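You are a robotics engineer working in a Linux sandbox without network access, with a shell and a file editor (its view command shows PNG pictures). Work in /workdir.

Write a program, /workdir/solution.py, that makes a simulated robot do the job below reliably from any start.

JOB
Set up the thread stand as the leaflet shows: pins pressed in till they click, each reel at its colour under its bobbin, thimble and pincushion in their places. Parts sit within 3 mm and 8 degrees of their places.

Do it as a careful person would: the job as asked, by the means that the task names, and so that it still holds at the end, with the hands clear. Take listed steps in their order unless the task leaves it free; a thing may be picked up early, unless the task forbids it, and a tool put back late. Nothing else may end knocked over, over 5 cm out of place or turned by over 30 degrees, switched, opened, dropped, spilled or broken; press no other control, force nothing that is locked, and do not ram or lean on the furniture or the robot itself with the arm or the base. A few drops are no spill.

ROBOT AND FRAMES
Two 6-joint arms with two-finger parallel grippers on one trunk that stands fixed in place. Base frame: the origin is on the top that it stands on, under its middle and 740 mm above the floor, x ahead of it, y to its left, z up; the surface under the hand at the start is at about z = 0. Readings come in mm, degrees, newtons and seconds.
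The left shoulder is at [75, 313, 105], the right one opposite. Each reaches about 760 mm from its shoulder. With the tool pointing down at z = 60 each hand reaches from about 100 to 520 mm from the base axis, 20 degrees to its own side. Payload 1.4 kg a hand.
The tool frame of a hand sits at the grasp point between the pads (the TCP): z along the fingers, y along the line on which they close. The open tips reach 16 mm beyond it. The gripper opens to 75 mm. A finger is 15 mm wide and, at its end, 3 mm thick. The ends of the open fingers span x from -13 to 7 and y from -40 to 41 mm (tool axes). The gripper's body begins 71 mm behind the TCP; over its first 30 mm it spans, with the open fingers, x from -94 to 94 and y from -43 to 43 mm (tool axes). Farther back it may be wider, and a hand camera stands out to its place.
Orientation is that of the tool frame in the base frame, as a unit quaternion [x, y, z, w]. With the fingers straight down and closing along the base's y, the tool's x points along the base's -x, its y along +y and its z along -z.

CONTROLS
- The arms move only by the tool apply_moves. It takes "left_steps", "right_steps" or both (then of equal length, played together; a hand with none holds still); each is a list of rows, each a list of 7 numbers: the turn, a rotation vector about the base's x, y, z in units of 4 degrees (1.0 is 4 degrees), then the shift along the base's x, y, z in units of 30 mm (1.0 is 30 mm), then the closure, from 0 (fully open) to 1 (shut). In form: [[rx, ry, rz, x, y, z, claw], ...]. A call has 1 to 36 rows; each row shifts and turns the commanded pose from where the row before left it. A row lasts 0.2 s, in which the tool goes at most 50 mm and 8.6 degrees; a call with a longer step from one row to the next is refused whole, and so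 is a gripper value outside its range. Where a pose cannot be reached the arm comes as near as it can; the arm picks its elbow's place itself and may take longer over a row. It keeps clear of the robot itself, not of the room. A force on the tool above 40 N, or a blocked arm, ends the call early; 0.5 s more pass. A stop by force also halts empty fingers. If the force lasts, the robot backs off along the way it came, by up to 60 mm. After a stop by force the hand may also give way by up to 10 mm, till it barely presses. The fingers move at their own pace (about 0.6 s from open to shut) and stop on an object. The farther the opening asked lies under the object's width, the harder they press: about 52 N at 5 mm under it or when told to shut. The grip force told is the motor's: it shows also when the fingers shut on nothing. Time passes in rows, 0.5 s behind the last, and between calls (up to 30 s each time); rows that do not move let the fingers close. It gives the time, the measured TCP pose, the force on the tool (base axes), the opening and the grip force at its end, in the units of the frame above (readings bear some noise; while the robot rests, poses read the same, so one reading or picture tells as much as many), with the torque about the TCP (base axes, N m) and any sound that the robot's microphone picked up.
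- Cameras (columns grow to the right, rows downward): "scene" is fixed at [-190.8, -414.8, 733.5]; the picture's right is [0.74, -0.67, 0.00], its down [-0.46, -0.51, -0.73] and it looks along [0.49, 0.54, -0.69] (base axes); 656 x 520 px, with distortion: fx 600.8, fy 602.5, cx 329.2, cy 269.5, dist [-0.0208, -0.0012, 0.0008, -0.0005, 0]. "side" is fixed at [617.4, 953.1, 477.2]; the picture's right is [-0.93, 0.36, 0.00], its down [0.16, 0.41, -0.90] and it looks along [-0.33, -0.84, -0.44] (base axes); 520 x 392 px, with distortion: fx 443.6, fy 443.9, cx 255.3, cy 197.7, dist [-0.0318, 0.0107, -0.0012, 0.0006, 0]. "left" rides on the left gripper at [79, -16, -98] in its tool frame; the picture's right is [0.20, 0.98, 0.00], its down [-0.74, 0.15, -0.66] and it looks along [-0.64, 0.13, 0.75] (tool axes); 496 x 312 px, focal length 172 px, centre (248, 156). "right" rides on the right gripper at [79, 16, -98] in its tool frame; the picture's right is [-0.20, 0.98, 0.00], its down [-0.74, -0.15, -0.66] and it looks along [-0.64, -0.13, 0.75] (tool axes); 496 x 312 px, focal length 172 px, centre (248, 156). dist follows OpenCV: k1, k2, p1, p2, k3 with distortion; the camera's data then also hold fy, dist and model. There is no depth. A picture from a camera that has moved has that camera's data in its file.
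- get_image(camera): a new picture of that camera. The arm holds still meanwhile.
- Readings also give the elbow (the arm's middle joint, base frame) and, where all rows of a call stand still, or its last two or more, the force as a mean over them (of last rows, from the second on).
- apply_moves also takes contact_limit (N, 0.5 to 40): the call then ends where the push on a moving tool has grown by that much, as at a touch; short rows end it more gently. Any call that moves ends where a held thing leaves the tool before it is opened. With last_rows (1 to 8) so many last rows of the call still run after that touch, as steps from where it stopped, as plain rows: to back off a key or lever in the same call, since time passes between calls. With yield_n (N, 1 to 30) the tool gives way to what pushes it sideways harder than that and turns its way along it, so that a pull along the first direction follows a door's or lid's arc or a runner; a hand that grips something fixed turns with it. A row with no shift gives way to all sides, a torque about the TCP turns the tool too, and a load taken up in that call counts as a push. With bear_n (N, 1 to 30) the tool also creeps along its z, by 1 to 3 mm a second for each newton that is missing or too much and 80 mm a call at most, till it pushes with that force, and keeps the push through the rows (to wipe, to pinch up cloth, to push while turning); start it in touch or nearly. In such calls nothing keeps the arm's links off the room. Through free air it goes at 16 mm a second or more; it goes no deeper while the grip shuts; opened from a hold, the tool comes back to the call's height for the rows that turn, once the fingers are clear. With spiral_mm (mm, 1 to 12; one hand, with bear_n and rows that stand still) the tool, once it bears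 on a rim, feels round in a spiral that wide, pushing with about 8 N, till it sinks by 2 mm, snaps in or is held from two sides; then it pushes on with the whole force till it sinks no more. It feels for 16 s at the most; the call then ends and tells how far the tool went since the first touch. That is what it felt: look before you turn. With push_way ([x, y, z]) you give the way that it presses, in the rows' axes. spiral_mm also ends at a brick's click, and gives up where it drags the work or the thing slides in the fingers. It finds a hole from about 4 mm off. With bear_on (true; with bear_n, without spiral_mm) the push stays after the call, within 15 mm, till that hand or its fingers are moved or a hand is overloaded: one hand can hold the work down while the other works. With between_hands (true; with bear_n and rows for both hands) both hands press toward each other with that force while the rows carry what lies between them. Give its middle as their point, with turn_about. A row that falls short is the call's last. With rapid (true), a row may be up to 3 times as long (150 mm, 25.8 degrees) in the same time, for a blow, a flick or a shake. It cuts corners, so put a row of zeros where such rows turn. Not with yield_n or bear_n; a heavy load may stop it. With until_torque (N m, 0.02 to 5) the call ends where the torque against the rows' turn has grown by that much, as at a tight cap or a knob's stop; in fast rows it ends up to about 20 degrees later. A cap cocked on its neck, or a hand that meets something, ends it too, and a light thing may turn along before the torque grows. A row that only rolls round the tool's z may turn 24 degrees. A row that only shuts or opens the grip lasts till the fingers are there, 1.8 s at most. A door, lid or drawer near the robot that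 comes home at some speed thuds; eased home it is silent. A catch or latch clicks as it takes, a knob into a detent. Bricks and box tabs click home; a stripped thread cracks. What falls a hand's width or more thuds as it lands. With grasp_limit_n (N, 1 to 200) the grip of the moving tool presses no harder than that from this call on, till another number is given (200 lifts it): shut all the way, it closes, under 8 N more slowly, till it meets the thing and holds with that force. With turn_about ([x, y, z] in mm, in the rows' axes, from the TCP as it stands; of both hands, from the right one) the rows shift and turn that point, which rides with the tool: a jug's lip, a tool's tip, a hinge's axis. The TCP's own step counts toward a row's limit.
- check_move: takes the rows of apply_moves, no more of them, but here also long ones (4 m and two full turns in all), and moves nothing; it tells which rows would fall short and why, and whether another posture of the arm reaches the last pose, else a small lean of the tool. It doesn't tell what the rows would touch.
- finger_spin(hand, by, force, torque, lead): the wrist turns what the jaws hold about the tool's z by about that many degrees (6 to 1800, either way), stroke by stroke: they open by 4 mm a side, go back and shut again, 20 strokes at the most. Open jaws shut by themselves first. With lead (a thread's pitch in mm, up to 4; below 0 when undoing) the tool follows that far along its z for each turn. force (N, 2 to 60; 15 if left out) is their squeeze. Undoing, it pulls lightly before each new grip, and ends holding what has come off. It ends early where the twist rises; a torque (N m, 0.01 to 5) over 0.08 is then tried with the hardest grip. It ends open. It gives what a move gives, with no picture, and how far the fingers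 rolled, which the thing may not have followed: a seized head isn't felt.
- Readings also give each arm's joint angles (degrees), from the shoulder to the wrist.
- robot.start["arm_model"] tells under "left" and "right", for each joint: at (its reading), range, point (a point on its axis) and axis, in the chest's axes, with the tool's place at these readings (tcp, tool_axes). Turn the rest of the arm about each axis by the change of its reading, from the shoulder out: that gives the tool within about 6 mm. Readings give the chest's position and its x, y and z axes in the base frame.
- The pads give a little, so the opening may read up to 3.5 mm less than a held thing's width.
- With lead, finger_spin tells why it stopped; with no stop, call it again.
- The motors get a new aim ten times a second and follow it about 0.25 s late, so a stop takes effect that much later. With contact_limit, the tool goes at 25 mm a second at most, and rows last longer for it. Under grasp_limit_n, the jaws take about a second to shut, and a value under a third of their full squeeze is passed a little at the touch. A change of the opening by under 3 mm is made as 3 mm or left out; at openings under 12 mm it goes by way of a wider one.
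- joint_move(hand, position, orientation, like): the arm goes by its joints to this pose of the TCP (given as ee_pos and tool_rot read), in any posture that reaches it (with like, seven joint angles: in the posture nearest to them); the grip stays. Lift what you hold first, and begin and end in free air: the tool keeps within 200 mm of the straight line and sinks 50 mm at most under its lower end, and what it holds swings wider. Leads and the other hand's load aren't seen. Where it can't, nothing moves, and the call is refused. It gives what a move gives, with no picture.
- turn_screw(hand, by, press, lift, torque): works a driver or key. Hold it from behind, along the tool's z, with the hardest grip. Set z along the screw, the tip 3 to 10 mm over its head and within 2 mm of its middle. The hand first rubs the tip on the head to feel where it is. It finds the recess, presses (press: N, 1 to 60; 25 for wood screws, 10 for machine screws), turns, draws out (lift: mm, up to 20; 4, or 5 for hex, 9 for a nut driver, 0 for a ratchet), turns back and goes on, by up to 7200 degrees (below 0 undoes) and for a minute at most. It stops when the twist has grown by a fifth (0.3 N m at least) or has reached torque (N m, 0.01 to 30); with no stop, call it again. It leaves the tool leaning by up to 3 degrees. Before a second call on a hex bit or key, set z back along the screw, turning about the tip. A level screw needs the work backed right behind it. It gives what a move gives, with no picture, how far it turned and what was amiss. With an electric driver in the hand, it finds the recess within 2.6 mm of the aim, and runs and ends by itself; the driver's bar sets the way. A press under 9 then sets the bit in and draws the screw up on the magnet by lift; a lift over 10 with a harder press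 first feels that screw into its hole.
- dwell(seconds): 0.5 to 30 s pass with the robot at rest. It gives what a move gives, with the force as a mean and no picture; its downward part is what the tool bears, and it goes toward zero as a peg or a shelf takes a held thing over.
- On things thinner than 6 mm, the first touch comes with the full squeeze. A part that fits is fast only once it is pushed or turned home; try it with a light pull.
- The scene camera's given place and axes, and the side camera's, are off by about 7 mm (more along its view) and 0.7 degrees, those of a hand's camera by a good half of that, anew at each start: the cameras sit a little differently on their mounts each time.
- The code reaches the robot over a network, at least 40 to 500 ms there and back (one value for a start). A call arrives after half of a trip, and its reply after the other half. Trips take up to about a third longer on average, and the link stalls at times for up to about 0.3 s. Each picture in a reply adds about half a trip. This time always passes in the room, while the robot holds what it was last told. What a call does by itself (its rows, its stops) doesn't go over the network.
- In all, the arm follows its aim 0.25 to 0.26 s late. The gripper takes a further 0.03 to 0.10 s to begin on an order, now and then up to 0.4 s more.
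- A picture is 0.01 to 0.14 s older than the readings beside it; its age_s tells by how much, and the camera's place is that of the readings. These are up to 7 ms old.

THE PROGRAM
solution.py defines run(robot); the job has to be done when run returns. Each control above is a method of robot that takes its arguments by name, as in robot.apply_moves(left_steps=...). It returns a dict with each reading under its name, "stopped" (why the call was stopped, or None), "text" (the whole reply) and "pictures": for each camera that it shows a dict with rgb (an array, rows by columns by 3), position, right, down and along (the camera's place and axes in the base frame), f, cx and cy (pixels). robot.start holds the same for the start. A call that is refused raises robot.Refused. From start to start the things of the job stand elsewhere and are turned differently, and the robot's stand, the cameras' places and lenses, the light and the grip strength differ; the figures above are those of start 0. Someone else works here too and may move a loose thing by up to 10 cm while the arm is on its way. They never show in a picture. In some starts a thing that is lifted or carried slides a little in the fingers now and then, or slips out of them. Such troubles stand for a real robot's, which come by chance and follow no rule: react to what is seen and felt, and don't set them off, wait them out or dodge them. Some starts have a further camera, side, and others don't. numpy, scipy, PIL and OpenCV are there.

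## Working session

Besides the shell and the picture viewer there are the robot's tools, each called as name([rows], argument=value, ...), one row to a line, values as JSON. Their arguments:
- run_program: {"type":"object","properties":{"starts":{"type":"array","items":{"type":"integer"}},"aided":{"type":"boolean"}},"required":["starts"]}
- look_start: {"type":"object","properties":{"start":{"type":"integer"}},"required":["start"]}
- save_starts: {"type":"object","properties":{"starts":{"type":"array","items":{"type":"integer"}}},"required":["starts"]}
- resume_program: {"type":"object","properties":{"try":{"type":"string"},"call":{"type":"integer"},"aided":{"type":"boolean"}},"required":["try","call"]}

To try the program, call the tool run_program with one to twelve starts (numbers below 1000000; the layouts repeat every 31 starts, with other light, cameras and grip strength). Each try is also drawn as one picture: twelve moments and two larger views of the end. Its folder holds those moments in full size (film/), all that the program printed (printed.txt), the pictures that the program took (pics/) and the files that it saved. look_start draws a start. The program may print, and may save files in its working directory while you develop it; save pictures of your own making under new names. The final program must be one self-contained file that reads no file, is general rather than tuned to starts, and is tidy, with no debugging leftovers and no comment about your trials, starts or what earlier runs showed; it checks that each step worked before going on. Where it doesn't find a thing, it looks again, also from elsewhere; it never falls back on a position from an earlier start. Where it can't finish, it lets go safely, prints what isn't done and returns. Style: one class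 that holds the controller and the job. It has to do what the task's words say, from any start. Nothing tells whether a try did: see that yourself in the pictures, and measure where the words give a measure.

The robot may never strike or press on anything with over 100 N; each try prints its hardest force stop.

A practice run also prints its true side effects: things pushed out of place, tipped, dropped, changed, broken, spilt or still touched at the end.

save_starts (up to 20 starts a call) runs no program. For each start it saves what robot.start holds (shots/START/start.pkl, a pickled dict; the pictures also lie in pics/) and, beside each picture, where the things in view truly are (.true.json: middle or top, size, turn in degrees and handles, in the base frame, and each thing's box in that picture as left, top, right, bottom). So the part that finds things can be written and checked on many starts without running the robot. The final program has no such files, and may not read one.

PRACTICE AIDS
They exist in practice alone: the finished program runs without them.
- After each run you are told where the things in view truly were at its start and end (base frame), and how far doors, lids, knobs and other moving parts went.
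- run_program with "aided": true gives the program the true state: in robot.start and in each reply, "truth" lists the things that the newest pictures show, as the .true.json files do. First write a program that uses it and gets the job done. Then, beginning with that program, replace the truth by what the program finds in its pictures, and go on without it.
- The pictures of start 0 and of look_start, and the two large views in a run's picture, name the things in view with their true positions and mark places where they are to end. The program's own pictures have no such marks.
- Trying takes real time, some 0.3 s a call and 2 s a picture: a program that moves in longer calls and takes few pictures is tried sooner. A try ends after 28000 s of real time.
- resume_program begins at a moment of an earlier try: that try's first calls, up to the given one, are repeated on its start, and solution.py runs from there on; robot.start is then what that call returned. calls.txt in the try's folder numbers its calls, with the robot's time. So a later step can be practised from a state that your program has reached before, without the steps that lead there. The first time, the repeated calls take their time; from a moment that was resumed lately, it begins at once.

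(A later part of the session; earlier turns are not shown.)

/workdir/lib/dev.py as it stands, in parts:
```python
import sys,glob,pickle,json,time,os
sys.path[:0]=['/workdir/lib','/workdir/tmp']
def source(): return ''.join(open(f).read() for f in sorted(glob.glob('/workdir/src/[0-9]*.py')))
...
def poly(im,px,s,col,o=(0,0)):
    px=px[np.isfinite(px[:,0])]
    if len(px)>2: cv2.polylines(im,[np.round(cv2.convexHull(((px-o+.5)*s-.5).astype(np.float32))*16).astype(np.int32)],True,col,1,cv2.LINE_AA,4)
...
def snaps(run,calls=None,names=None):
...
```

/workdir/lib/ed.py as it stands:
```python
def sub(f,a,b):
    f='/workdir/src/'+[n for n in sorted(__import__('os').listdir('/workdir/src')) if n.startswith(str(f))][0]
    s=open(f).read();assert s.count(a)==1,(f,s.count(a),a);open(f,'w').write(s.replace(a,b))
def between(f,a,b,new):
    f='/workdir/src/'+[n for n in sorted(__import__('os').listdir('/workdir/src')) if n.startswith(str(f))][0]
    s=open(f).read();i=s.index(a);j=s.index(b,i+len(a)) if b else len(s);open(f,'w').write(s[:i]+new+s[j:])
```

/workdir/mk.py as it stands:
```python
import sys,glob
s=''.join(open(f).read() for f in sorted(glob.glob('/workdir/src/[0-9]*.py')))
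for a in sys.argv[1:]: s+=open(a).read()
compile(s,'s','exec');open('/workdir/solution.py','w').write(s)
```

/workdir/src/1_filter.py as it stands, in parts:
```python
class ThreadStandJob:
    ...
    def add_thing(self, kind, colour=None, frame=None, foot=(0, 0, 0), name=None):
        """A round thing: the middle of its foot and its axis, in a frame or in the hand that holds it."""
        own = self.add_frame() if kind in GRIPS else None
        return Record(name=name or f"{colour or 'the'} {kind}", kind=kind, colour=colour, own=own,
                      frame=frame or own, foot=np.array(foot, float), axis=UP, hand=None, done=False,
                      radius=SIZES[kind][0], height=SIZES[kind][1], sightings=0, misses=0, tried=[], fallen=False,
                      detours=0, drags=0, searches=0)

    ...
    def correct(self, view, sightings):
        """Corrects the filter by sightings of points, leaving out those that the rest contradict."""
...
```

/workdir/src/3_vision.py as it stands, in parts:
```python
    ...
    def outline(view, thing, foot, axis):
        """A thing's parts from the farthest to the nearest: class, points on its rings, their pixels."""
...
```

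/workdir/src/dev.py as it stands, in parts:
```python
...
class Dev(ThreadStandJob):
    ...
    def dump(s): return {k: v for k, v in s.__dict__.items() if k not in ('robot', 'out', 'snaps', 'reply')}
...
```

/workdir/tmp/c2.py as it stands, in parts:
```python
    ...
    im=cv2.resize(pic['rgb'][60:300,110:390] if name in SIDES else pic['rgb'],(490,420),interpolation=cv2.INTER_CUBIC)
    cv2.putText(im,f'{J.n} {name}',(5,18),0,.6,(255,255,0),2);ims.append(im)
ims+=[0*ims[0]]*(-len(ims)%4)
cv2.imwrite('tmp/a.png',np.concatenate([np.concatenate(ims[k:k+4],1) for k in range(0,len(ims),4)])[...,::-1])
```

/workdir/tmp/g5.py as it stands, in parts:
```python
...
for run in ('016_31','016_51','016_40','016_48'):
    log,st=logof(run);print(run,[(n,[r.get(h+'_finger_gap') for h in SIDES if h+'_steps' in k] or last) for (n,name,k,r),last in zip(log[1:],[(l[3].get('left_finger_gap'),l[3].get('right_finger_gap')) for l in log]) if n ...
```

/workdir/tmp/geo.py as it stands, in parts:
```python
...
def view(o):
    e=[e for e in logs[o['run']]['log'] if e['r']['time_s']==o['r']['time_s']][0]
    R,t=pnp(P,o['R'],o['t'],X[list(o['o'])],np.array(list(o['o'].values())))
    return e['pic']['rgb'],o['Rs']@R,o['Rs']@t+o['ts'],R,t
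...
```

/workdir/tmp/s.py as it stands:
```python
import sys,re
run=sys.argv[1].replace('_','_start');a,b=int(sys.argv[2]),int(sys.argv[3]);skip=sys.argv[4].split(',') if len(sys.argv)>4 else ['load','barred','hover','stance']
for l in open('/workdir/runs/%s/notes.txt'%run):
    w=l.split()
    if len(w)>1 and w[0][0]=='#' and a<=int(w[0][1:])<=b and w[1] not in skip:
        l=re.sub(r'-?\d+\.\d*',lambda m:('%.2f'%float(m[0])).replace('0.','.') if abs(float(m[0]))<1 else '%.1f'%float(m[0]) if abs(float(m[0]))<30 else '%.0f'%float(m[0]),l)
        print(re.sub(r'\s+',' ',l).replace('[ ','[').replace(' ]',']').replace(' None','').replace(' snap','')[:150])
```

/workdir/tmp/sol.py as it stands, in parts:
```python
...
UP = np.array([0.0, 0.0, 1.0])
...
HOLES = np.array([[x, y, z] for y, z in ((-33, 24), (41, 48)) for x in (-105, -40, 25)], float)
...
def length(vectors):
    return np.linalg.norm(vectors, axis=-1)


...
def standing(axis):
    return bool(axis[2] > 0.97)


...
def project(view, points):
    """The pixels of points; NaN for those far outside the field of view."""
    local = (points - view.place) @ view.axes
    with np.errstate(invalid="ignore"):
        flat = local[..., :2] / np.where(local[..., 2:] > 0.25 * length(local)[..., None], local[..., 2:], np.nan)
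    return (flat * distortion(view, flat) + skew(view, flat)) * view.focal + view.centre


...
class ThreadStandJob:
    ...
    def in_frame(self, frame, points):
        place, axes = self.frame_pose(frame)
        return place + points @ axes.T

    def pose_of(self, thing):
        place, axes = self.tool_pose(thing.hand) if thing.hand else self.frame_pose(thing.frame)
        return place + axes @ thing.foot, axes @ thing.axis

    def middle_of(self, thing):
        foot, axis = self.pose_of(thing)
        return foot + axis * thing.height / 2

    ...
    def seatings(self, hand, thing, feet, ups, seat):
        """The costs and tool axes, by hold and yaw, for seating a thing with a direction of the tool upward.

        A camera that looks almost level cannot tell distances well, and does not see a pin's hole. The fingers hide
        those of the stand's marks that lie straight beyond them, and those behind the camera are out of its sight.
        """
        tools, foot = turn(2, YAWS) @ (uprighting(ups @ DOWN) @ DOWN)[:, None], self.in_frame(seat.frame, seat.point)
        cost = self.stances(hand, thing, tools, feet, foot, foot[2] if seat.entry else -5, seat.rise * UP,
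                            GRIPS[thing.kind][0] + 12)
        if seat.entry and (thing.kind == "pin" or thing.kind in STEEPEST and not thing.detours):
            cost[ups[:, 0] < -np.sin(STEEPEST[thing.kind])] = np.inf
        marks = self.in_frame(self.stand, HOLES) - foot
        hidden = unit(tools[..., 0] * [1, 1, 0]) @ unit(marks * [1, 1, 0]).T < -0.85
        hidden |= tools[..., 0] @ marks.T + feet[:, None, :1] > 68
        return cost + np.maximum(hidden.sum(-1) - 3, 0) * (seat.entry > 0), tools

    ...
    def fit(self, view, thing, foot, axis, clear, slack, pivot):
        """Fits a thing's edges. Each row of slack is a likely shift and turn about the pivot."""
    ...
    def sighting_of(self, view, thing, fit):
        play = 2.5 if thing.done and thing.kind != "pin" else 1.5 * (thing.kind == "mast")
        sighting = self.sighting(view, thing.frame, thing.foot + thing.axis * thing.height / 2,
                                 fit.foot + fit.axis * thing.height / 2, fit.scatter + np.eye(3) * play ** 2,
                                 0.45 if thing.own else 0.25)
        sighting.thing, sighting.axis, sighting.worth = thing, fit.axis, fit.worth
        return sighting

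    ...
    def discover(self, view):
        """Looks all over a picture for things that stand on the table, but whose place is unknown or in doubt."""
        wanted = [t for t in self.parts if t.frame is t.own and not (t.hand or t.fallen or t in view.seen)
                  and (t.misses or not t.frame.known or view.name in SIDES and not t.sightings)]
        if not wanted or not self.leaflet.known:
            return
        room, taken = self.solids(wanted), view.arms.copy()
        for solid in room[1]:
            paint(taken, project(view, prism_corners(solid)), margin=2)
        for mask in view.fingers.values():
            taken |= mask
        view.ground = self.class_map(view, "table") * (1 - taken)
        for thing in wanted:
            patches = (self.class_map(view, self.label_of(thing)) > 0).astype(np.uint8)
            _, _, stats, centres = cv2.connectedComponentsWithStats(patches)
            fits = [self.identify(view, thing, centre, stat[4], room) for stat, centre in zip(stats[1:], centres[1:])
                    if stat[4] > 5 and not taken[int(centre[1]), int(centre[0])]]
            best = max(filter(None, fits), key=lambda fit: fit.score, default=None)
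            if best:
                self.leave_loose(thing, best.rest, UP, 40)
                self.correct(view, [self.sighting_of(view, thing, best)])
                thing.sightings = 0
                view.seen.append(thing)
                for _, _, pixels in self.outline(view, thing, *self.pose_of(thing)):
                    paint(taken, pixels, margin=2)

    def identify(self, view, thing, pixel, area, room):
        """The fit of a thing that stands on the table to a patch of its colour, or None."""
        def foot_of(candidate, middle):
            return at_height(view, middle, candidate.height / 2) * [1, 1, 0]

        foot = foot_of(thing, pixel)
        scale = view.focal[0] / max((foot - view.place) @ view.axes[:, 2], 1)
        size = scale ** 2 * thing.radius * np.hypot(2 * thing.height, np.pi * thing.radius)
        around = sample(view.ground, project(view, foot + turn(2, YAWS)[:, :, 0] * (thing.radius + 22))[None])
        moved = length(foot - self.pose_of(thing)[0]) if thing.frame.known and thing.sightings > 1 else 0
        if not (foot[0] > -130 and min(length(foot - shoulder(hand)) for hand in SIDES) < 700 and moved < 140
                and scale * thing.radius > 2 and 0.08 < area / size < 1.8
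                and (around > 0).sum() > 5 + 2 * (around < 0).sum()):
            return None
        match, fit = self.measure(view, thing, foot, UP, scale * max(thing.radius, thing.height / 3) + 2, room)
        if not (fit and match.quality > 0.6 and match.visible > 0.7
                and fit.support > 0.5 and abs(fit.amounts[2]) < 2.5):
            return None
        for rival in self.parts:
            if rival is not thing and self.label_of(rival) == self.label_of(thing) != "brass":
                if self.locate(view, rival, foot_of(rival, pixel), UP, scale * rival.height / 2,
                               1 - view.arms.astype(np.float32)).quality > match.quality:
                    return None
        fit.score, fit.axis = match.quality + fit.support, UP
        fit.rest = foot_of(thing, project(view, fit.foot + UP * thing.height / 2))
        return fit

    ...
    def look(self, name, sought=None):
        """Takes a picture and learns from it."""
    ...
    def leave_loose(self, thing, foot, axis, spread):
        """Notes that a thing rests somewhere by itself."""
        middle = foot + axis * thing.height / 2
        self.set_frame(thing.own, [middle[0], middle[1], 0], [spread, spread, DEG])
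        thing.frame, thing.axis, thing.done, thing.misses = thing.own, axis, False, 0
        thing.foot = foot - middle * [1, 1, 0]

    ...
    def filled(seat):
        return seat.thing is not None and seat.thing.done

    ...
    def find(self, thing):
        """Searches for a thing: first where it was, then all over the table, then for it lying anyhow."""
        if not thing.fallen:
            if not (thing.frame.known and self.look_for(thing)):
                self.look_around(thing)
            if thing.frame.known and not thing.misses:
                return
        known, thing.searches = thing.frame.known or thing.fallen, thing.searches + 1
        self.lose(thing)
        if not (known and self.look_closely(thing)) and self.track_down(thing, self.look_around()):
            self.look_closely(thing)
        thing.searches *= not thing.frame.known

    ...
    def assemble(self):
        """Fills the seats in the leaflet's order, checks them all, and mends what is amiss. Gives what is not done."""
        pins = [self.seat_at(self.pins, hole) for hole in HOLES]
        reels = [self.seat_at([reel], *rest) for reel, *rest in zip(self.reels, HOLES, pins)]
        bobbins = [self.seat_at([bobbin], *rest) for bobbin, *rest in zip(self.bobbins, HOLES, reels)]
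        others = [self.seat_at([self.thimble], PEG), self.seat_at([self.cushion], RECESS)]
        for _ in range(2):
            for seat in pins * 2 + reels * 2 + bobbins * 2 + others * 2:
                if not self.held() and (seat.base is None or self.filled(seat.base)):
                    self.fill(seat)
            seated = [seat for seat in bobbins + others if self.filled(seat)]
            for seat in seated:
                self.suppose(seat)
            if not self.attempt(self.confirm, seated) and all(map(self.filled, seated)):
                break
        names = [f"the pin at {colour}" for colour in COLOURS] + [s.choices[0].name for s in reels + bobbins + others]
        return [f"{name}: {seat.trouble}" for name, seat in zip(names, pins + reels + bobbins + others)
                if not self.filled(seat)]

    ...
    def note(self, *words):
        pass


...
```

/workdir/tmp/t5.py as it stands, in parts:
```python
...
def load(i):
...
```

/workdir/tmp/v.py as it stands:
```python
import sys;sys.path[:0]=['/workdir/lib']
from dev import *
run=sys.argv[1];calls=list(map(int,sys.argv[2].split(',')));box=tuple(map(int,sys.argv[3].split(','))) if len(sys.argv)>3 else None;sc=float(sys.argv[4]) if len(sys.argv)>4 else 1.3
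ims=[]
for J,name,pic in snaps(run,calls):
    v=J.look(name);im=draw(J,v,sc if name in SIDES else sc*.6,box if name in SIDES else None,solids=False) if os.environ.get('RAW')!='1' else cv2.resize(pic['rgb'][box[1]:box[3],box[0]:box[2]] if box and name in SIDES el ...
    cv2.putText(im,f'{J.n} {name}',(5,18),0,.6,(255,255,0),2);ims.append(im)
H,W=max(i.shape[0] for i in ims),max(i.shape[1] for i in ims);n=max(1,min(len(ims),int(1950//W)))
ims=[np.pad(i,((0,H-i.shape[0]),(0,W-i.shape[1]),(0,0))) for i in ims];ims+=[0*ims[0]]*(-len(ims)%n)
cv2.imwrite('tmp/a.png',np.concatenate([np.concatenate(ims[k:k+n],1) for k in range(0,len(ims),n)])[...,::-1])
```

```bash
cd /workdir && python - <<'E'
import sys;sys.path[:0]=['/workdir/lib']
from dev import *
ims=[]
for J,name,pic in snaps('048_300',[37,57,66,673,691,693,722,735,1437,1439]):
    v=J.look(name);c=project(v,J.middle_of(J.thimble)).astype(int)
    raw=np.pad(pic['rgb'],((60,60),(60,60),(0,0)))[c[1]+10:c[1]+110,c[0]+10:c[0]+110]
    im=cv2.resize(raw,(320,320),interpolation=cv2.INTER_CUBIC)
    for _,_,px in J.outline(v,J.thimble,*J.pose_of(J.thimble)): poly(im,px,3.2,(0,255,0) if J.thimble in v.seen else (255,0,0),c-50)
    cv2.putText(im,f'{J.n} {name}',(5,18),0,.6,(255,255,0),2);ims.append(im)
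cv2.imwrite('tmp/a.png',np.vstack([np.hstack(ims[:5]),np.hstack(ims[5:])])[...,::-1])
import pickle
log=pickle.load(open('runs/048_start300/log.pkl','rb'))[0]
for n,name,k,r in log[1438:1444]: print(n,name,r.get('left_finger_gap'),r.get('left_ft_force'),r['text'][:260].replace('\n',' '))
E
sed -n 1,250p src/3_vision.py | grep -n "def class_map" -A38 | cut -d- -f2-; sed -n 1,252p src/3_vision.py | grep -n "def measure" -A32 | cut -d- -f2-
```

```text
1439 get_image None None taken
1440 apply_moves 17.2 [-0.5, 1.9, 2.3] time_s: 2969.2 left_ee_pos: [140.9, 337.9, 25.9] left_tool_rot: [-0.492, 0.86, -0.063, -0.12] left_ft_force: [-0.5, 1.9, 2.3] left_mean force: [-0.3, 0.63, 1.75] left_moment: [0.05, -0.02, 0.04] left_finger_gap: 17.2 left_grip_force: 56.4 left_joint angles: [-
1441 apply_moves 6.8 [0.2, 0.1, -1.0] time_s: 2972.2 left_ee_pos: [141.1, 337.5, 72.1] left_tool_rot: [-0.491, 0.861, -0.063, -0.118] left_ft_force: [0.2, 0.1, -1.0] left_moment: [0.02, -0.04, 0.03] left_finger_gap: 6.8 left_grip_force: 0.1 left_joint angles: [-41.4, -16.8, 0.0, 135.6, 76.0, 85.7,
1442 dwell 0.0 [0.4, 0.3, -0.8] time_s: 2975.8 left_ee_pos: [141.2, 337.7, 72.3] left_tool_rot: [-0.491, 0.861, -0.063, -0.118] left_ft_force: [0.4, 0.3, -0.8] left_mean force: [0.35, -0.5, -0.67] left_moment: [-0.01, 0.0, -0.02] left_finger_gap: 0.0 left_grip_force: 39.8 left_joint angles: 
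1443 apply_moves 16.1 [-0.6, -0.4, -1.0] time_s: 2977.3 left_ee_pos: [141.1, 337.6, 73.1] left_tool_rot: [-0.491, 0.861, -0.063, -0.117] left_ft_force: [-0.6, -0.4, -1.0] left_mean force: [-0.09, -0.19, -0.75] left_moment: [0.03, 0.0, 0.06] left_finger_gap: 16.1 left_grip_force: 0.0 left_joint angles
1444 apply_moves 16.1 [-0.1, -0.7, -1.0] time_s: 2979.0 left_ee_pos: [146.7, 346.3, 88.8] left_tool_rot: [-0.492, 0.86, -0.064, -0.116] left_ft_force: [-0.1, -0.7, -1.0] left_moment: [0.01, 0.01, 0.0] left_finger_gap: 16.1 left_grip_force: 0.0 left_joint angles: [-42.7, -15.6, 0.0, 130.8, 79.5, 85.8,
40:    def class_map(self, view, label):
        """One where a pixel belongs to a colour class, minus one elsewhere."""
        if not view.maps:
            view.maps["hsv"] = cv2.split(cv2.cvtColor(view.image / 255, cv2.COLOR_RGB2HSV))
        if label not in view.maps:
            hue, saturation, value = view.maps["hsv"]
            blueness = (view.image[..., 2] - view.image[..., 0]) / (255 * value + 5)
            if label in HUES:
                low, high, least = HUES[label]
                inside = ((hue - low) % 360 < high - low) & (saturation > least) & (value > 0.12)
            elif label == "brass":
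                yellow = cv2.GaussianBlur(view.image @ [-0.55, 1, -0.45] / (view.image.sum(-1) + 100), (0, 0), 0.6)
                around = cv2.medianBlur(np.clip(1000 * yellow + 50, 0, 255).astype(np.uint8), 25)
                inside = (1000 * yellow + 50 > around + 11.0) & (np.abs(hue - 47) < 15)
            elif label in ("white", "steel"):
                inside = (blueness > -0.105) & (saturation < 0.3) & (value > (0.5 if label == "white" else 0.2))
            elif label == "table":
                inside = (blueness < -0.09) & (saturation < 0.36) & (value > 0.3)
            elif label in ("dull", "odd"):
                plain = np.maximum(self.class_map(view, "table"), self.class_map(view, "wood")) > 0
                inside = plain if label == "dull" else ~plain
            elif label == "glint":
                spots = cv2.morphologyEx(self.class_map(view, "odd"), cv2.MORPH_OPEN, np.ones((2, 2)))
                inside = cv2.dilate(spots, np.ones((5, 5))) > 0
            elif label == "dark":
                inside = (value < 0.42) & (blueness > -0.3)
            else:
                inside = value < 0.68 * cv2.blur(value, (15, 15))
            view.maps[label] = np.where(inside, 1, -1).astype(np.float32)
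        return view.maps[label]

    def clear_of(self, view, thing, foot, axis, owners, solids):
        """One where nothing is expected between the camera and a thing, zero elsewhere."""
        hidden, middle = view.arms.copy(), foot + axis * thing.height / 2
        if view.fingers:
            place, tool = view.tool
            gap, local, eye = self.arms[view.name].gap, (middle - place) @ tool, (view.place - place) @ tool
            for side, mask in view.fingers.items():
                if max(side * local[1], side * eye[1]) > gap / 2 - 1:
212:    def measure(self, view, thing, foot, axis, reach, room):
        """Looks for a thing near an expected pose; gives how well it matched and the fit, if any."""
        clear = self.clear_of(view, thing, foot, axis, *room)
        match = self.locate(view, thing, foot, axis, reach, clear)
        if match.visible < 0.36 or match.quality < 0.45:
            return match, None
        middle = match.foot + axis * thing.height / 2
        sight = middle - view.place
        slack = np.zeros((5, 6))
        slack[:2, :3], slack[2, :3] = across(unit(sight)) * length(sight) * 4 / view.focal[0], 0.06 * sight
        slack[3:, 3:] = across(axis) * DEG if standing(axis) else [8 * DEG * UP, DEG * np.cross(axis, UP)]
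        fit = self.fit(view, thing, match.foot, axis, clear, slack, middle)
        sound = fit and fit.support > (0.8 if thing.kind == "mast" else 0.35) and abs(fit.amounts[2]) < 4
        if sound:
            fit.worth = match.quality * match.visible
        return match, fit if sound else None

    def sighting_of(self, view, thing, fit):
        play = 2.5 if thing.done and thing.kind != "pin" else 1.5 * (thing.kind == "mast")
        sighting = self.sighting(view, thing.frame, thing.foot + thing.axis * thing.height / 2,
                                 fit.foot + fit.axis * thing.height / 2, fit.scatter + np.eye(3) * play ** 2,
                                 0.45 if thing.own else 0.25)
        sighting.thing, sighting.axis, sighting.worth = thing, fit.axis, fit.worth
        return sighting

    def reconcile(self, view, sightings, prior):
        """Corrects the filter from a prior. Where sightings disagree, the arm may be farther off than usual."""
        outcomes = []
        for unusual in (False, True)[:1 + (view.name in SIDES)]:
            self.state, self.spread = prior[0].copy(), prior[1].copy()
            if unusual:
                self.unsettle(view.name, 0.5, 4)
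            kept = self.correct(view, sightings)
```

View /workdir/tmp/a.png

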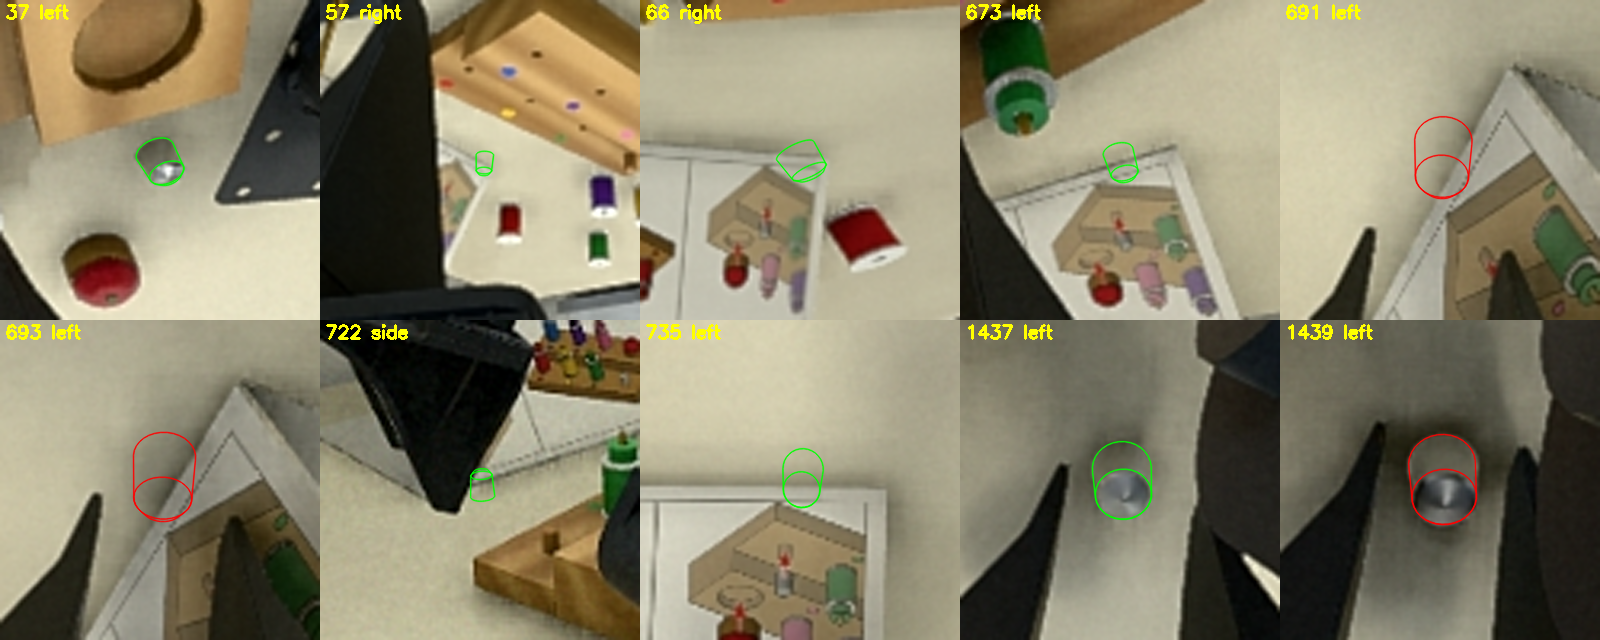

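```bash
cd /workdir && sed -n 71,211p src/3_vision.py
```

```text
    def clear_of(self, view, thing, foot, axis, owners, solids):
        """One where nothing is expected between the camera and a thing, zero elsewhere."""
        hidden, middle = view.arms.copy(), foot + axis * thing.height / 2
        if view.fingers:
            place, tool = view.tool
            gap, local, eye = self.arms[view.name].gap, (middle - place) @ tool, (view.place - place) @ tool
            for side, mask in view.fingers.items():
                if max(side * local[1], side * eye[1]) > gap / 2 - 1:
                    hidden |= mask
            load = self.arms[view.name].load
            if load and load is not thing:
                for _, _, pixels in self.outline(view, load, *self.pose_of(load)):
                    paint(hidden, pixels, margin=3)
        steps = span(0.02, 1.4, 0.02)
        line = view.place + steps[:, None] * (middle - view.place)
        apart = prism_distance(line[:, None], solids, flat=True)
        near = prism_distance(line[:, None], solids).min(0) < thing.height / 2 + thing.radius + 12
        inside = apart[np.searchsorted(steps, 0.995)] < 0
        ahead = (steps[apart.argmin(0)] < 0.99) & (solids[:, 7] > min(foot[2], middle[2]) + 2)
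        for k in np.flatnonzero(near & np.where(inside, solids[:, 6] > middle[2], ahead)):
            if owners[k] is not thing:
                paint(hidden, project(view, prism_corners(solids[k])), margin=1)
        return (1 - hidden).astype(np.float32)

    @staticmethod
    def outline(view, thing, foot, axis):
        """A thing's parts from the farthest to the nearest: class, points on its rings, their pixels."""
        angles = np.arange(32) * np.pi / 16
        circle = 1.003 * np.c_[np.cos(angles), np.sin(angles)] @ across(axis)
        bare = bool(thing.hand) or thing.frame is thing.own if thing.kind == "pin" else axis[2] < 0.7
        labels, parts = {"own": thing.colour, **(TOPPLED if axis[2] < 0.7 else {})}, []
        for label, rings in (BARE.get(thing.kind, []) if bare else []) + SHAPES[thing.kind]:
            points = np.concatenate([foot + axis * z + circle * radius for radius, z in rings])
            parts.append((labels.get(label, label), points, project(view, points)))
        return parts[::1 if axis @ (view.place - foot) > thing.height / 2 else -1]

    def locate(self, view, thing, foot, axis, reach, clear):
        """Slides a thing's colour template over the picture, by up to reach pixels."""
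        parts = self.outline(view, thing, foot, axis)
        pixels = np.concatenate([p for _, _, p in parts])
        if not np.isfinite(pixels).all() or np.ptp(pixels, axis=0).max() > 250:
            return Record(foot=foot, quality=0.0, visible=0.0, expected=0.0)
        corner = np.floor(pixels.min(0)) - 4
        size = (np.ceil(pixels.max(0)) + 5 - corner).astype(int)
        canvas = np.zeros(size[::-1] * 3, np.uint8)
        for k, (_, _, outline) in enumerate(parts):
            paint(canvas, (outline - corner) * 3 + 1, k + 1)
        body = (canvas > 0).astype(np.uint8)
        ring = cv2.dilate(body, np.ones((21, 21), np.uint8)) - cv2.dilate(body, np.ones((7, 7), np.uint8))
        labels = list(dict.fromkeys(label for label, _, _ in parts if label))
        regions = [(label, 0.7 / len(labels), np.isin(canvas, [k + 1 for k, p in enumerate(parts) if p[0] == label]))
                   for label in labels]
        regions.append(({"pincushion": "red", "thimble": "odd"}.get(thing.kind, labels[0]), -0.3, ring))
        reach = int(np.ceil(reach))
        shift = np.c_[np.eye(2), reach - corner]

        def crop(image):
            return cv2.warpAffine(image, shift, tuple(map(int, size + 2 * reach)), flags=cv2.INTER_NEAREST)

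        glare = thing.kind == "bobbin" and foot[2] < 55 and not thing.hand and axis @ unit(view.place - foot) > 0.95
        clear, score, visible = crop(clear), 0, 0
        for label, weight, region in regions:
            template = cv2.resize(region.astype(np.float32), tuple(map(int, size)), interpolation=cv2.INTER_AREA)
            template /= max(template.sum(), 1e-3)
            votes = np.maximum(*(crop(self.class_map(view, name)) for name in (label, "white" if glare else label)))
            score = score + weight * cv2.matchTemplate(votes * clear, template, cv2.TM_CCORR)
            visible = visible + abs(weight) * cv2.matchTemplate(clear, template, cv2.TM_CCORR)
        offsets = grid(*[np.arange(-reach, reach + 1)] * 2)[:, ::-1]
        quality = ((score + 0.03) / (visible + 0.06)).ravel()
        best = np.argmax((1.2 * score / (visible + 0.2)).ravel() - 0.05 * (length(offsets) / reach) ** 2)
        middle = foot + axis * thing.height / 2
        depth = (middle - view.place) @ view.axes[:, 2]
        moved = view.place + ray(view, project(view, middle) + offsets[best]) * depth - middle
        return Record(foot=foot + moved, quality=quality[best], visible=min(visible.ravel()[best], 1.0),
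                      expected=visible[reach, reach])

    def contour(self, view, thing, foot, axis, clear):
        """Points on a thing's visible edges, with the edges' normals in the picture."""
        points, normals, covers = [], [], []
        for _, rings, pixels in self.outline(view, thing, foot, axis)[::-1]:
            if not np.isfinite(pixels).all():
                continue
            hull = cv2.convexHull(pixels.astype(np.float32), returnPoints=False)[:, 0]
            loop = np.r_[hull, hull[0]]
            sides = np.diff(pixels[loop], axis=0)
            arc = np.r_[0, np.cumsum(length(sides))]
            at = np.linspace(0, arc[-1], int(np.clip(arc[-1] / 2.5, 12, 48)), endpoint=False)
            side = np.clip(np.searchsorted(arc, at, "right") - 1, 0, len(sides) - 1)
            share = (at - arc[side]) / np.maximum(length(sides[side]), 1e-6)
            edge = rings[loop[side]] + share[:, None] * (rings[loop[side + 1]] - rings[loop[side]])
            outward, where = unit(sides[:, ::-1] * [1, -1]), project(view, edge)
            keep = np.ones(len(at), bool)
            for normal, level in covers:
                keep &= (where @ normal.T - level).max(1) > 1.0
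            probes = where[:, None] + outward[side][:, None] * np.array([-1.0, 0, 1.5])[:, None]
            keep &= sample(clear, probes).min(1) > 0.5
            points.append(edge[keep])
            normals.append(outward[side][keep])
            covers.append((outward, (outward * pixels[hull]).sum(1)))
        return (np.concatenate(points), np.concatenate(normals)) if points else (np.zeros((0, 3)), np.zeros((0, 2)))

    @staticmethod
    def trace(view, pixels, normals, reach):
        """The strongest change of colour near each pixel, along its normal: its offset and its strength."""
        steps = np.arange(-reach - 1, reach + 1.01, 0.5)
        profile = sample(view.image, pixels[:, None] + normals[:, None] * steps[:, None])
        change = length(profile[:, 2:] - profile[:, :-2])
        peaks = (change[:, 1:-1] >= change[:, :-2]) & (change[:, 1:-1] >= change[:, 2:])
        best = np.argmax(peaks * np.sqrt(change[:, 1:-1]) * np.exp(-0.5 * (steps[2:-2] / reach) ** 2), 1)
        rows = np.arange(len(pixels))
        before, peak, after = (change[rows, best + k] for k in range(3))
        offset = steps[2 + best] + np.clip(0.25 * (after - before) / np.maximum(2 * peak - before - after, 1e-3),
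                                           -0.25, 0.25)
        return offset, np.clip((peak - 4) / 14, 0, 1) * peaks[rows, best]

    def fit(self, view, thing, foot, axis, clear, slack, pivot):
        """Fits a thing's edges. Each row of slack is a likely shift and turn about the pivot."""
        def posed(amounts):
            twist = amounts @ slack
            return pivot + twist[:3] + spin(twist[3:]) @ (foot - pivot), spin(twist[3:]) @ axis

        amounts = np.zeros(len(slack))
        for reach in (2.5, 1.5, 1.5):
            points, normals = self.contour(view, thing, *posed(amounts), clear)
            if len(points) < 7:
                return None
            pixels = project(view, points)
            offset, strength = self.trace(view, pixels, normals, reach)
            nudged = points + 0.01 * (slack[:, None, :3] + np.cross(slack[:, None, 3:], points - pivot))
            slope = ((project(view, nudged) - pixels) * normals).sum(-1).T / 0.01
            step, noise = np.zeros(len(slack)), 0.3 * np.sqrt(max(len(points) / 14, 1))
            for width in (reach, 0.8, 0.5, 0.5):
                weight = strength / (1 + ((offset - slope @ step) / width) ** 2) / noise ** 2
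                scatter = np.linalg.inv(slope.T * weight @ slope + np.eye(len(slack)))
                step = scatter @ (slope.T * weight @ offset - amounts)
            amounts = amounts + step
        foot, axis = posed(amounts)
        lever = slack[:, :3] + np.cross(slack[:, 3:], foot + axis * thing.height / 2 - pivot)
        return Record(foot=foot, axis=axis, scatter=lever.T @ scatter @ lever, amounts=amounts,
                      support=np.mean(strength * (np.abs(offset - slope @ step) < 0.7)))
```

```bash
cd /workdir && cat > tmp/th1.py <<'E'
import sys;sys.path[:0]=['/workdir/lib']
from dev import *
TR={300:(137,353),301:(171,449),302:(97,-113),303:(284,438),304:(127,255),305:(211,-27),306:(141,392),307:(148,239),308:(95,-17),309:(308,278)}
out=[]
for s in map(int,sys.argv[1:]):
    for J,name,pic in snaps('048_%d'%s):
        t=J.thimble
        if t.hand or t.done: break
        if J.n>700: break
        if not J.leaflet.known: continue
        orig=type(J).measure
        def measure(self,view,thing,foot,axis,reach,room):
            m,f=orig(self,view,thing,foot,axis,reach,room)
            if thing is t:
                true=length(m.foot[:2]-TR[s])<25
                out.append((s,J.n,name,true,bool(f),m.quality,m.visible,f.support if f else 0,length(foot-view.place)))
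            return m,f
        type(J).measure=measure
        try:J.look(name)
        finally: type(J).measure=orig
pickle.dump(out,open('/workdir/tmp/th_%s.pkl'%sys.argv[1],'wb'))
E
(python tmp/th1.py 300 301 302 303 304 & python tmp/th1.py 305 306 307 308 309; wait) 2>&1 | tail -3; python - <<'E'
import pickle,numpy as np
o=pickle.load(open('/workdir/tmp/th_300.pkl','rb'))+pickle.load(open('/workdir/tmp/th_305.pkl','rb'))
for true in (1,0):
  for lo,hi in((0,170),(170,300),(300,2000)):
    a=np.array([r[5:] for r in o if r[3]==true and r[4] and lo<r[8]<hi]);n=sum(r[3]==true and lo<r[8]<hi for r in o)
    if len(a): print(true,lo,len(a),'of',n,'q',np.percentile(a[:,0],[0,5,25,50,90,100]).round(2),'sup',np.percentile(a[:,2],[0,5,25,50,90,100]).round(2))
for s in range(300,310): print(s,[(r[1],round(r[5],2),round(r[7],2),int(r[8])) for r in o if r[0]==s and r[4] and r[1]<80][:7])
E
```

```text
1 0 22 of 28 q [0.48 0.5  0.79 0.82 0.9  0.92] sup [0.49 0.52 0.61 0.64 0.83 0.84]
1 170 141 of 147 q [0.62 0.76 0.85 0.88 0.93 0.95] sup [0.46 0.62 0.73 0.78 0.88 0.95]
1 300 130 of 209 q [0.45 0.7  0.83 0.87 0.92 0.95] sup [0.37 0.58 0.73 0.79 0.91 1.  ]
0 170 15 of 54 q [0.6  0.6  0.62 0.7  0.74 0.94] sup [0.36 0.36 0.37 0.39 0.5  0.55]
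0 300 86 of 230 q [0.45 0.55 0.74 0.77 0.84 0.95] sup [0.35 0.37 0.41 0.46 0.59 0.83]
300 [(31, np.float32(0.54), np.float32(0.45), 328), (37, np.float32(0.92), np.float32(0.81), 354), (46, np.float32(0.45), np.float32(0.42), 549), (57, np.float32(0.9), np.float32(0.42), 460), (57, np.float32(0.87), np.float32(0.52), 627), (60, np.float32(0.9), np.float32(0.39), 533), (66, np.float32(0.76), np.float32(0.36), 525)]
301 [(50, np.float32(0.95), np.float32(0.87), 270), (53, np.float32(0.93), np.float32(0.81), 254)]
302 [(29, np.float32(0.75), np.float32(0.68), 445), (32, np.float32(0.89), np.float32(0.68), 428), (48, np.float32(0.92), np.float32(0.73), 279), (51, np.float32(0.89), np.float32(0.57), 300), (66, np.float32(0.82), np.float32(0.86), 412)]
303 [(37, np.float32(0.85), np.float32(0.94), 396), (40, np.float32(0.94), np.float32(0.7), 316), (49, np.float32(0.85), np.float32(0.54), 297), (60, np.float32(0.85), np.float32(0.91), 734), (63, np.float32(0.53), np.float32(0.83), 690), (66, np.float32(0.82), np.float32(0.85), 720), (79, np.float32(0.75), np.float32(0.73), 1256)]
304 [(25, np.float32(0.76), np.float32(0.36), 550), (34, np.float32(0.89), np.float32(0.38), 847), (49, np.float32(0.56), np.float32(0.47), 516), (55, np.float32(0.69), np.float32(0.39), 452), (66, np.float32(0.85), np.float32(1.0), 541)]
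305 [(25, np.float32(0.82), np.float32(0.79), 387), (25, np.float32(0.52), np.float32(0.45), 482), (25, np.float32(0.76), np.float32(0.83), 840), (28, np.float32(0.85), np.float32(0.89), 346), (33, np.float32(0.83), np.float32(0.87), 363), (49, np.float32(0.57), np.float32(0.89), 343), (52, np.float32(0.45), np.float32(0.83), 311)]
306 [(40, np.float32(0.88), np.float32(0.86), 378), (55, np.float32(0.9), np.float32(0.88), 288)]
307 [(28, np.float32(0.92), np.float32(0.82), 283), (37, np.float32(0.83), np.float32(0.83), 295), (43, np.float32(0.92), np.float32(0.85), 323), (66, np.float32(0.76), np.float32(0.92), 524), (79, np.float32(0.58), np.float32(0.42), 990)]
308 [(25, np.float32(0.88), np.float32(0.86), 345), (25, np.float32(0.48), np.float32(0.43), 492), (28, np.float32(0.79), np.float32(0.74), 365), (43, np.float32(0.73), np.float32(0.79), 520), (49, np.float32(0.92), np.float32(0.69), 313), (52, np.float32(0.92), np.float32(0.81), 337), (67, np.float32(0.82), np.float32(0.9), 483)]
309 [(25, np.float32(0.87), np.float32(0.73), 368), (33, np.float32(0.81), np.float32(0.89), 310), (39, np.float32(0.86), np.float32(0.87), 287), (42, np.float32(0.85), np.float32(0.88), 288), (45, np.float32(0.69), np.float32(0.73), 274), (57, np.float32(0.59), np.float32(0.89), 590), (60, np.float32(0.82), np.float32(0.84), 548)]
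```

```bash
cd /workdir && sed -n 66,76p src/1_filter.py; PYTHONPATH=lib python - <<'E'
from ed import *
sub('3_vision','''        sound = fit and fit.support > (0.8 if thing.kind == "mast" else 0.35) and abs(fit.amounts[2]) < 4
''','''        least = {"mast": 0.8, "thimble": np.interp(length(sight), [140, 200], [0.35, 0.55])}.get(thing.kind, 0.35)
        sound = fit and fit.support > least and abs(fit.amounts[2]) < 4
''')
sub('3_vision','''            if best:
                self.leave_loose(thing, best.rest, UP, 40)
                self.correct(view, [self.sighting_of(view, thing, best)])
                thing.sightings = 0
''','''            if best and (thing.misses or not thing.frame.known or best.score > thing.score - 0.15):
                self.leave_loose(thing, best.rest, UP, 40)
                self.correct(view, [self.sighting_of(view, thing, best)])
                thing.sightings, thing.score = 0, best.score
''')
sub('3_vision','''                and (around > 0).sum() > 5 + 2 * (around < 0).sum()):
''','''                and (around > 0).sum() > 5 + 2 * (around < 0).sum()
                and all(length(foot - place) > 30 for place in thing.mirages)):
''')
sub('1_filter','detours=0, drags=0, searches=0)','detours=0, drags=0, searches=0, score=0, mirages=[])')
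sub('6_work','''        """Searches for a thing: first where it was, then all over the table, then for it lying anyhow."""
        if not thing.fallen:
''','''        """Searches for a thing: first where it was, then all over the table, then for it lying anyhow.

        Where the hand has twice come for it and seen nothing from close by, something else has been taken for it.
        """
        if not thing.fallen:
            foot = self.pose_of(thing)[0]
            if thing.frame is thing.own and sum(length(place - foot) < 25 for _, _, place in thing.tried) > 1:
                self.note("mirage", thing.name, foot)
                thing.own.known, thing.tried, thing.mirages = False, [], [*thing.mirages, foot]
''')
sub('6_work','''        for _ in range(2):
            for seat in pins * 2''','''        seats = pins + reels + bobbins + others
        for _ in range(2):
            for seat in pins * 2''')
sub('6_work','''all(map(self.filled, seated)):''','''all(map(self.filled, seats)):''')
sub('6_work','''        return [f"{name}: {seat.trouble}" for name, seat in zip(names, pins + reels + bobbins + others)
                if not self.filled(seat)]''','''        return [f"{name}: {seat.trouble}" for name, seat in zip(names, seats) if not self.filled(seat)]''')
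E
python tmp/s.py 048_308 360 470 load,take,ways 2>&1 | cut -c1-150 | head -24;  python tmp/s.py 048_301 115 130 load,take,ways 2>&1 | cut -c1-170 | head -8; grep -h "track" runs/04[0-8]*/notes.txt | wc -l
```

```text
    def add_thing(self, kind, colour=None, frame=None, foot=(0, 0, 0), name=None):
        """A round thing: the middle of its foot and its axis, in a frame or in the hand that holds it."""
        own = self.add_frame() if kind in GRIPS else None
        return Record(name=name or f"{colour or 'the'} {kind}", kind=kind, colour=colour, own=own,
                      frame=frame or own, foot=np.array(foot, float), axis=UP, hand=None, done=False,
                      radius=SIZES[kind][0], height=SIZES[kind][1], sightings=0, misses=0, tried=[], fallen=False,
                      detours=0, drags=0, searches=0)

    def frame_pose(self, frame):
        x, y, yaw = self.state[frame.slot]
#371 shut 27.5 
#373 stance .02 [-.61 -.16 -.77] [.75 .20 -.63] 
#446 TROUBLE RuntimeError('the camera does not see past it') 
#446 stance 1.1 [-.32 -.55 -.77] [.38 .67 -.64] 
#446 stance .04 [-.63 -.08 -.77] [.76 .10 -.64] 
#459 placed green reel 0 
#115 plan pin 2 .00 left [.12 -.12 -.98] [.00 .00 1.0] 21 [334 -23.9 8.0] [.00 .00 1.0] 
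#122 shut 4.1 
#124 stance .00 [-.91 .37 -.19] [.17 -.09 -.98] 
#125 barred left 20 (row 20: the arm would meet the robot's body; short by 6.0 mm and 1.0 degrees; n 
#125 TROUBLE RuntimeError('the left arm finds no clear way') 
#125 stance .27 [-.85 -.49 -.19] [.17 .08 -.98] 
227
```

```bash
cd /workdir && grep -n "def agreed" -A26 src/3_vision.py | cut -d- -f2-; grep "^#37[4-9]\|^#38[0-2]" runs/048_start308/notes.txt | cut -c1-60; python tmp/v.py 048_308 376,377,378,379,380 2>&1 | tail -3
```

```text
436:    def agreed(self, thing, middle, axis, views, room):
        """The pose near a given one that a thing's edges have in several views, and how well they match it."""
        trust, pull, planes, found = np.eye(3) / 400, middle / 400, 0.1 * (np.eye(3) - np.outer(axis, axis)), []
        for view in views:
            reach = 7 * view.focal[0] / length(middle - view.place)
            match, fit = self.measure(view, thing, middle - axis * thing.height / 2, axis, reach, room)
            if fit:
                seen = fit.foot + fit.axis * thing.height / 2
                sight = unit(seen - view.place)
                weight = np.linalg.inv(fit.scatter + np.eye(3) + 9 * np.outer(sight, sight))
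                normal = np.cross(sight, fit.axis)
                trust, pull, planes = trust + weight, pull + weight @ seen, planes + np.outer(normal, normal)
                collar = self.collar_shown(view, fit.foot, fit.axis) if thing.kind == "pin" else 0
                found.append((match.quality + fit.support + collar, seen, sight))
        middle, best = np.linalg.solve(trust, pull), np.linalg.eigh(planes)[1][:, 0]
        return Record(middle=middle, axis=best * np.sign(best @ axis),
                      score=sum(worth for worth, seen, sight in found if length(np.cross(sight, seen - middle)) < 5))

    @staticmethod
    def collar_shown(view, foot, axis):
        """How plainly the collar stands out on both sides of a pin, which tells its foot from its tip."""
        sides = np.outer([-4.3, 4.3], unit(np.cross(axis, foot - view.place)))
        colours = sample(view.image, project(view, foot + span(6, 24, 1)[:, None] * axis + sides[:, None]))
        bumps = length(colours[:, 4:-4] - (colours[:, :-8] + colours[:, 8:]) / 2)
        return min(np.sqrt(bumps.prod(0).max()) / 40, 0.8) - 0.3

    def settled(self, thing, middle, axis):
#379 load [ 1.48 -0.21  0.14 -0.14  0.65  0.01] 0.89259636
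#380 load [ 1.51 -0.2   0.08 -0.15  0.6   0.01] 0.92606133
```

View /workdir/tmp/a.png

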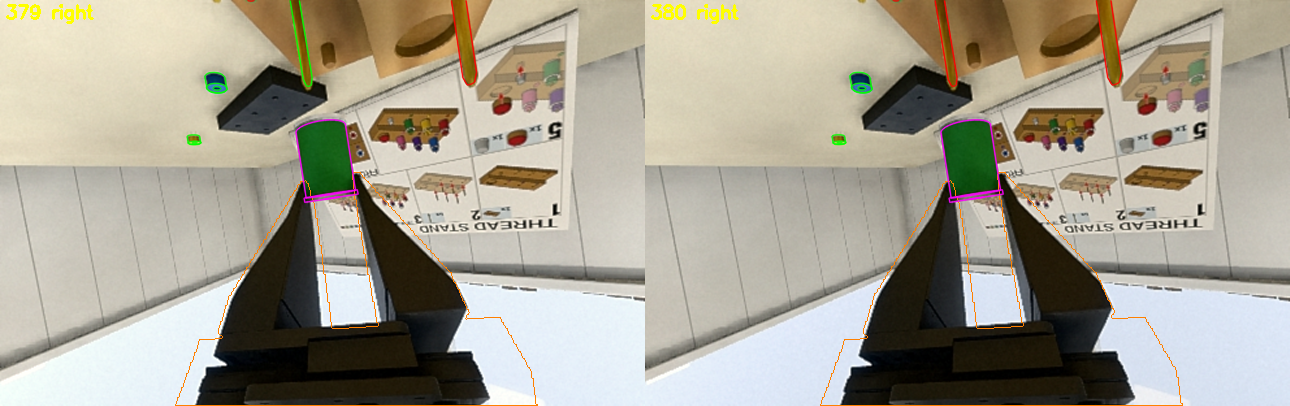

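```bash
cd /workdir && PYTHONPATH=lib python - <<'E'
from ed import *
sub('2_room','''        marks = self.in_frame(self.stand, HOLES) - foot
''','''        marks = self.in_frame(self.stand, HOLES) - foot + (22 - seat.rise) * UP
''')
sub('3_vision','''        least = {"mast": 0.8, "thimble": np.interp(length(sight), [140, 200], [0.35, 0.55])}.get(thing.kind, 0.35)
        sound = fit and fit.support > least and abs(fit.amounts[2]) < 4
''','''        distant = standing(axis) and foot[2] < 12 and length(sight) > 170
        least = {"mast": 0.8, "thimble": 0.55 if distant else 0.35}.get(thing.kind, 0.35)
        sound = fit and fit.support > least and abs(fit.amounts[2]) < 4
''')
sub('3_vision','''        """Looks for a thing near an expected pose; gives how well it matched and the fit, if any."""
''','''        """Looks for a thing near an expected pose; gives how well it matched and the fit, if any.

        From afar, any white edge over the table has the colours of a thimble, so its outline has to be plainer.
        """
''')
E
cp -r src src_bak13; python fin.py tmp/tidy.py; python mk.py src/dev.py
```

```text
unread fields set()
2240 lines
```

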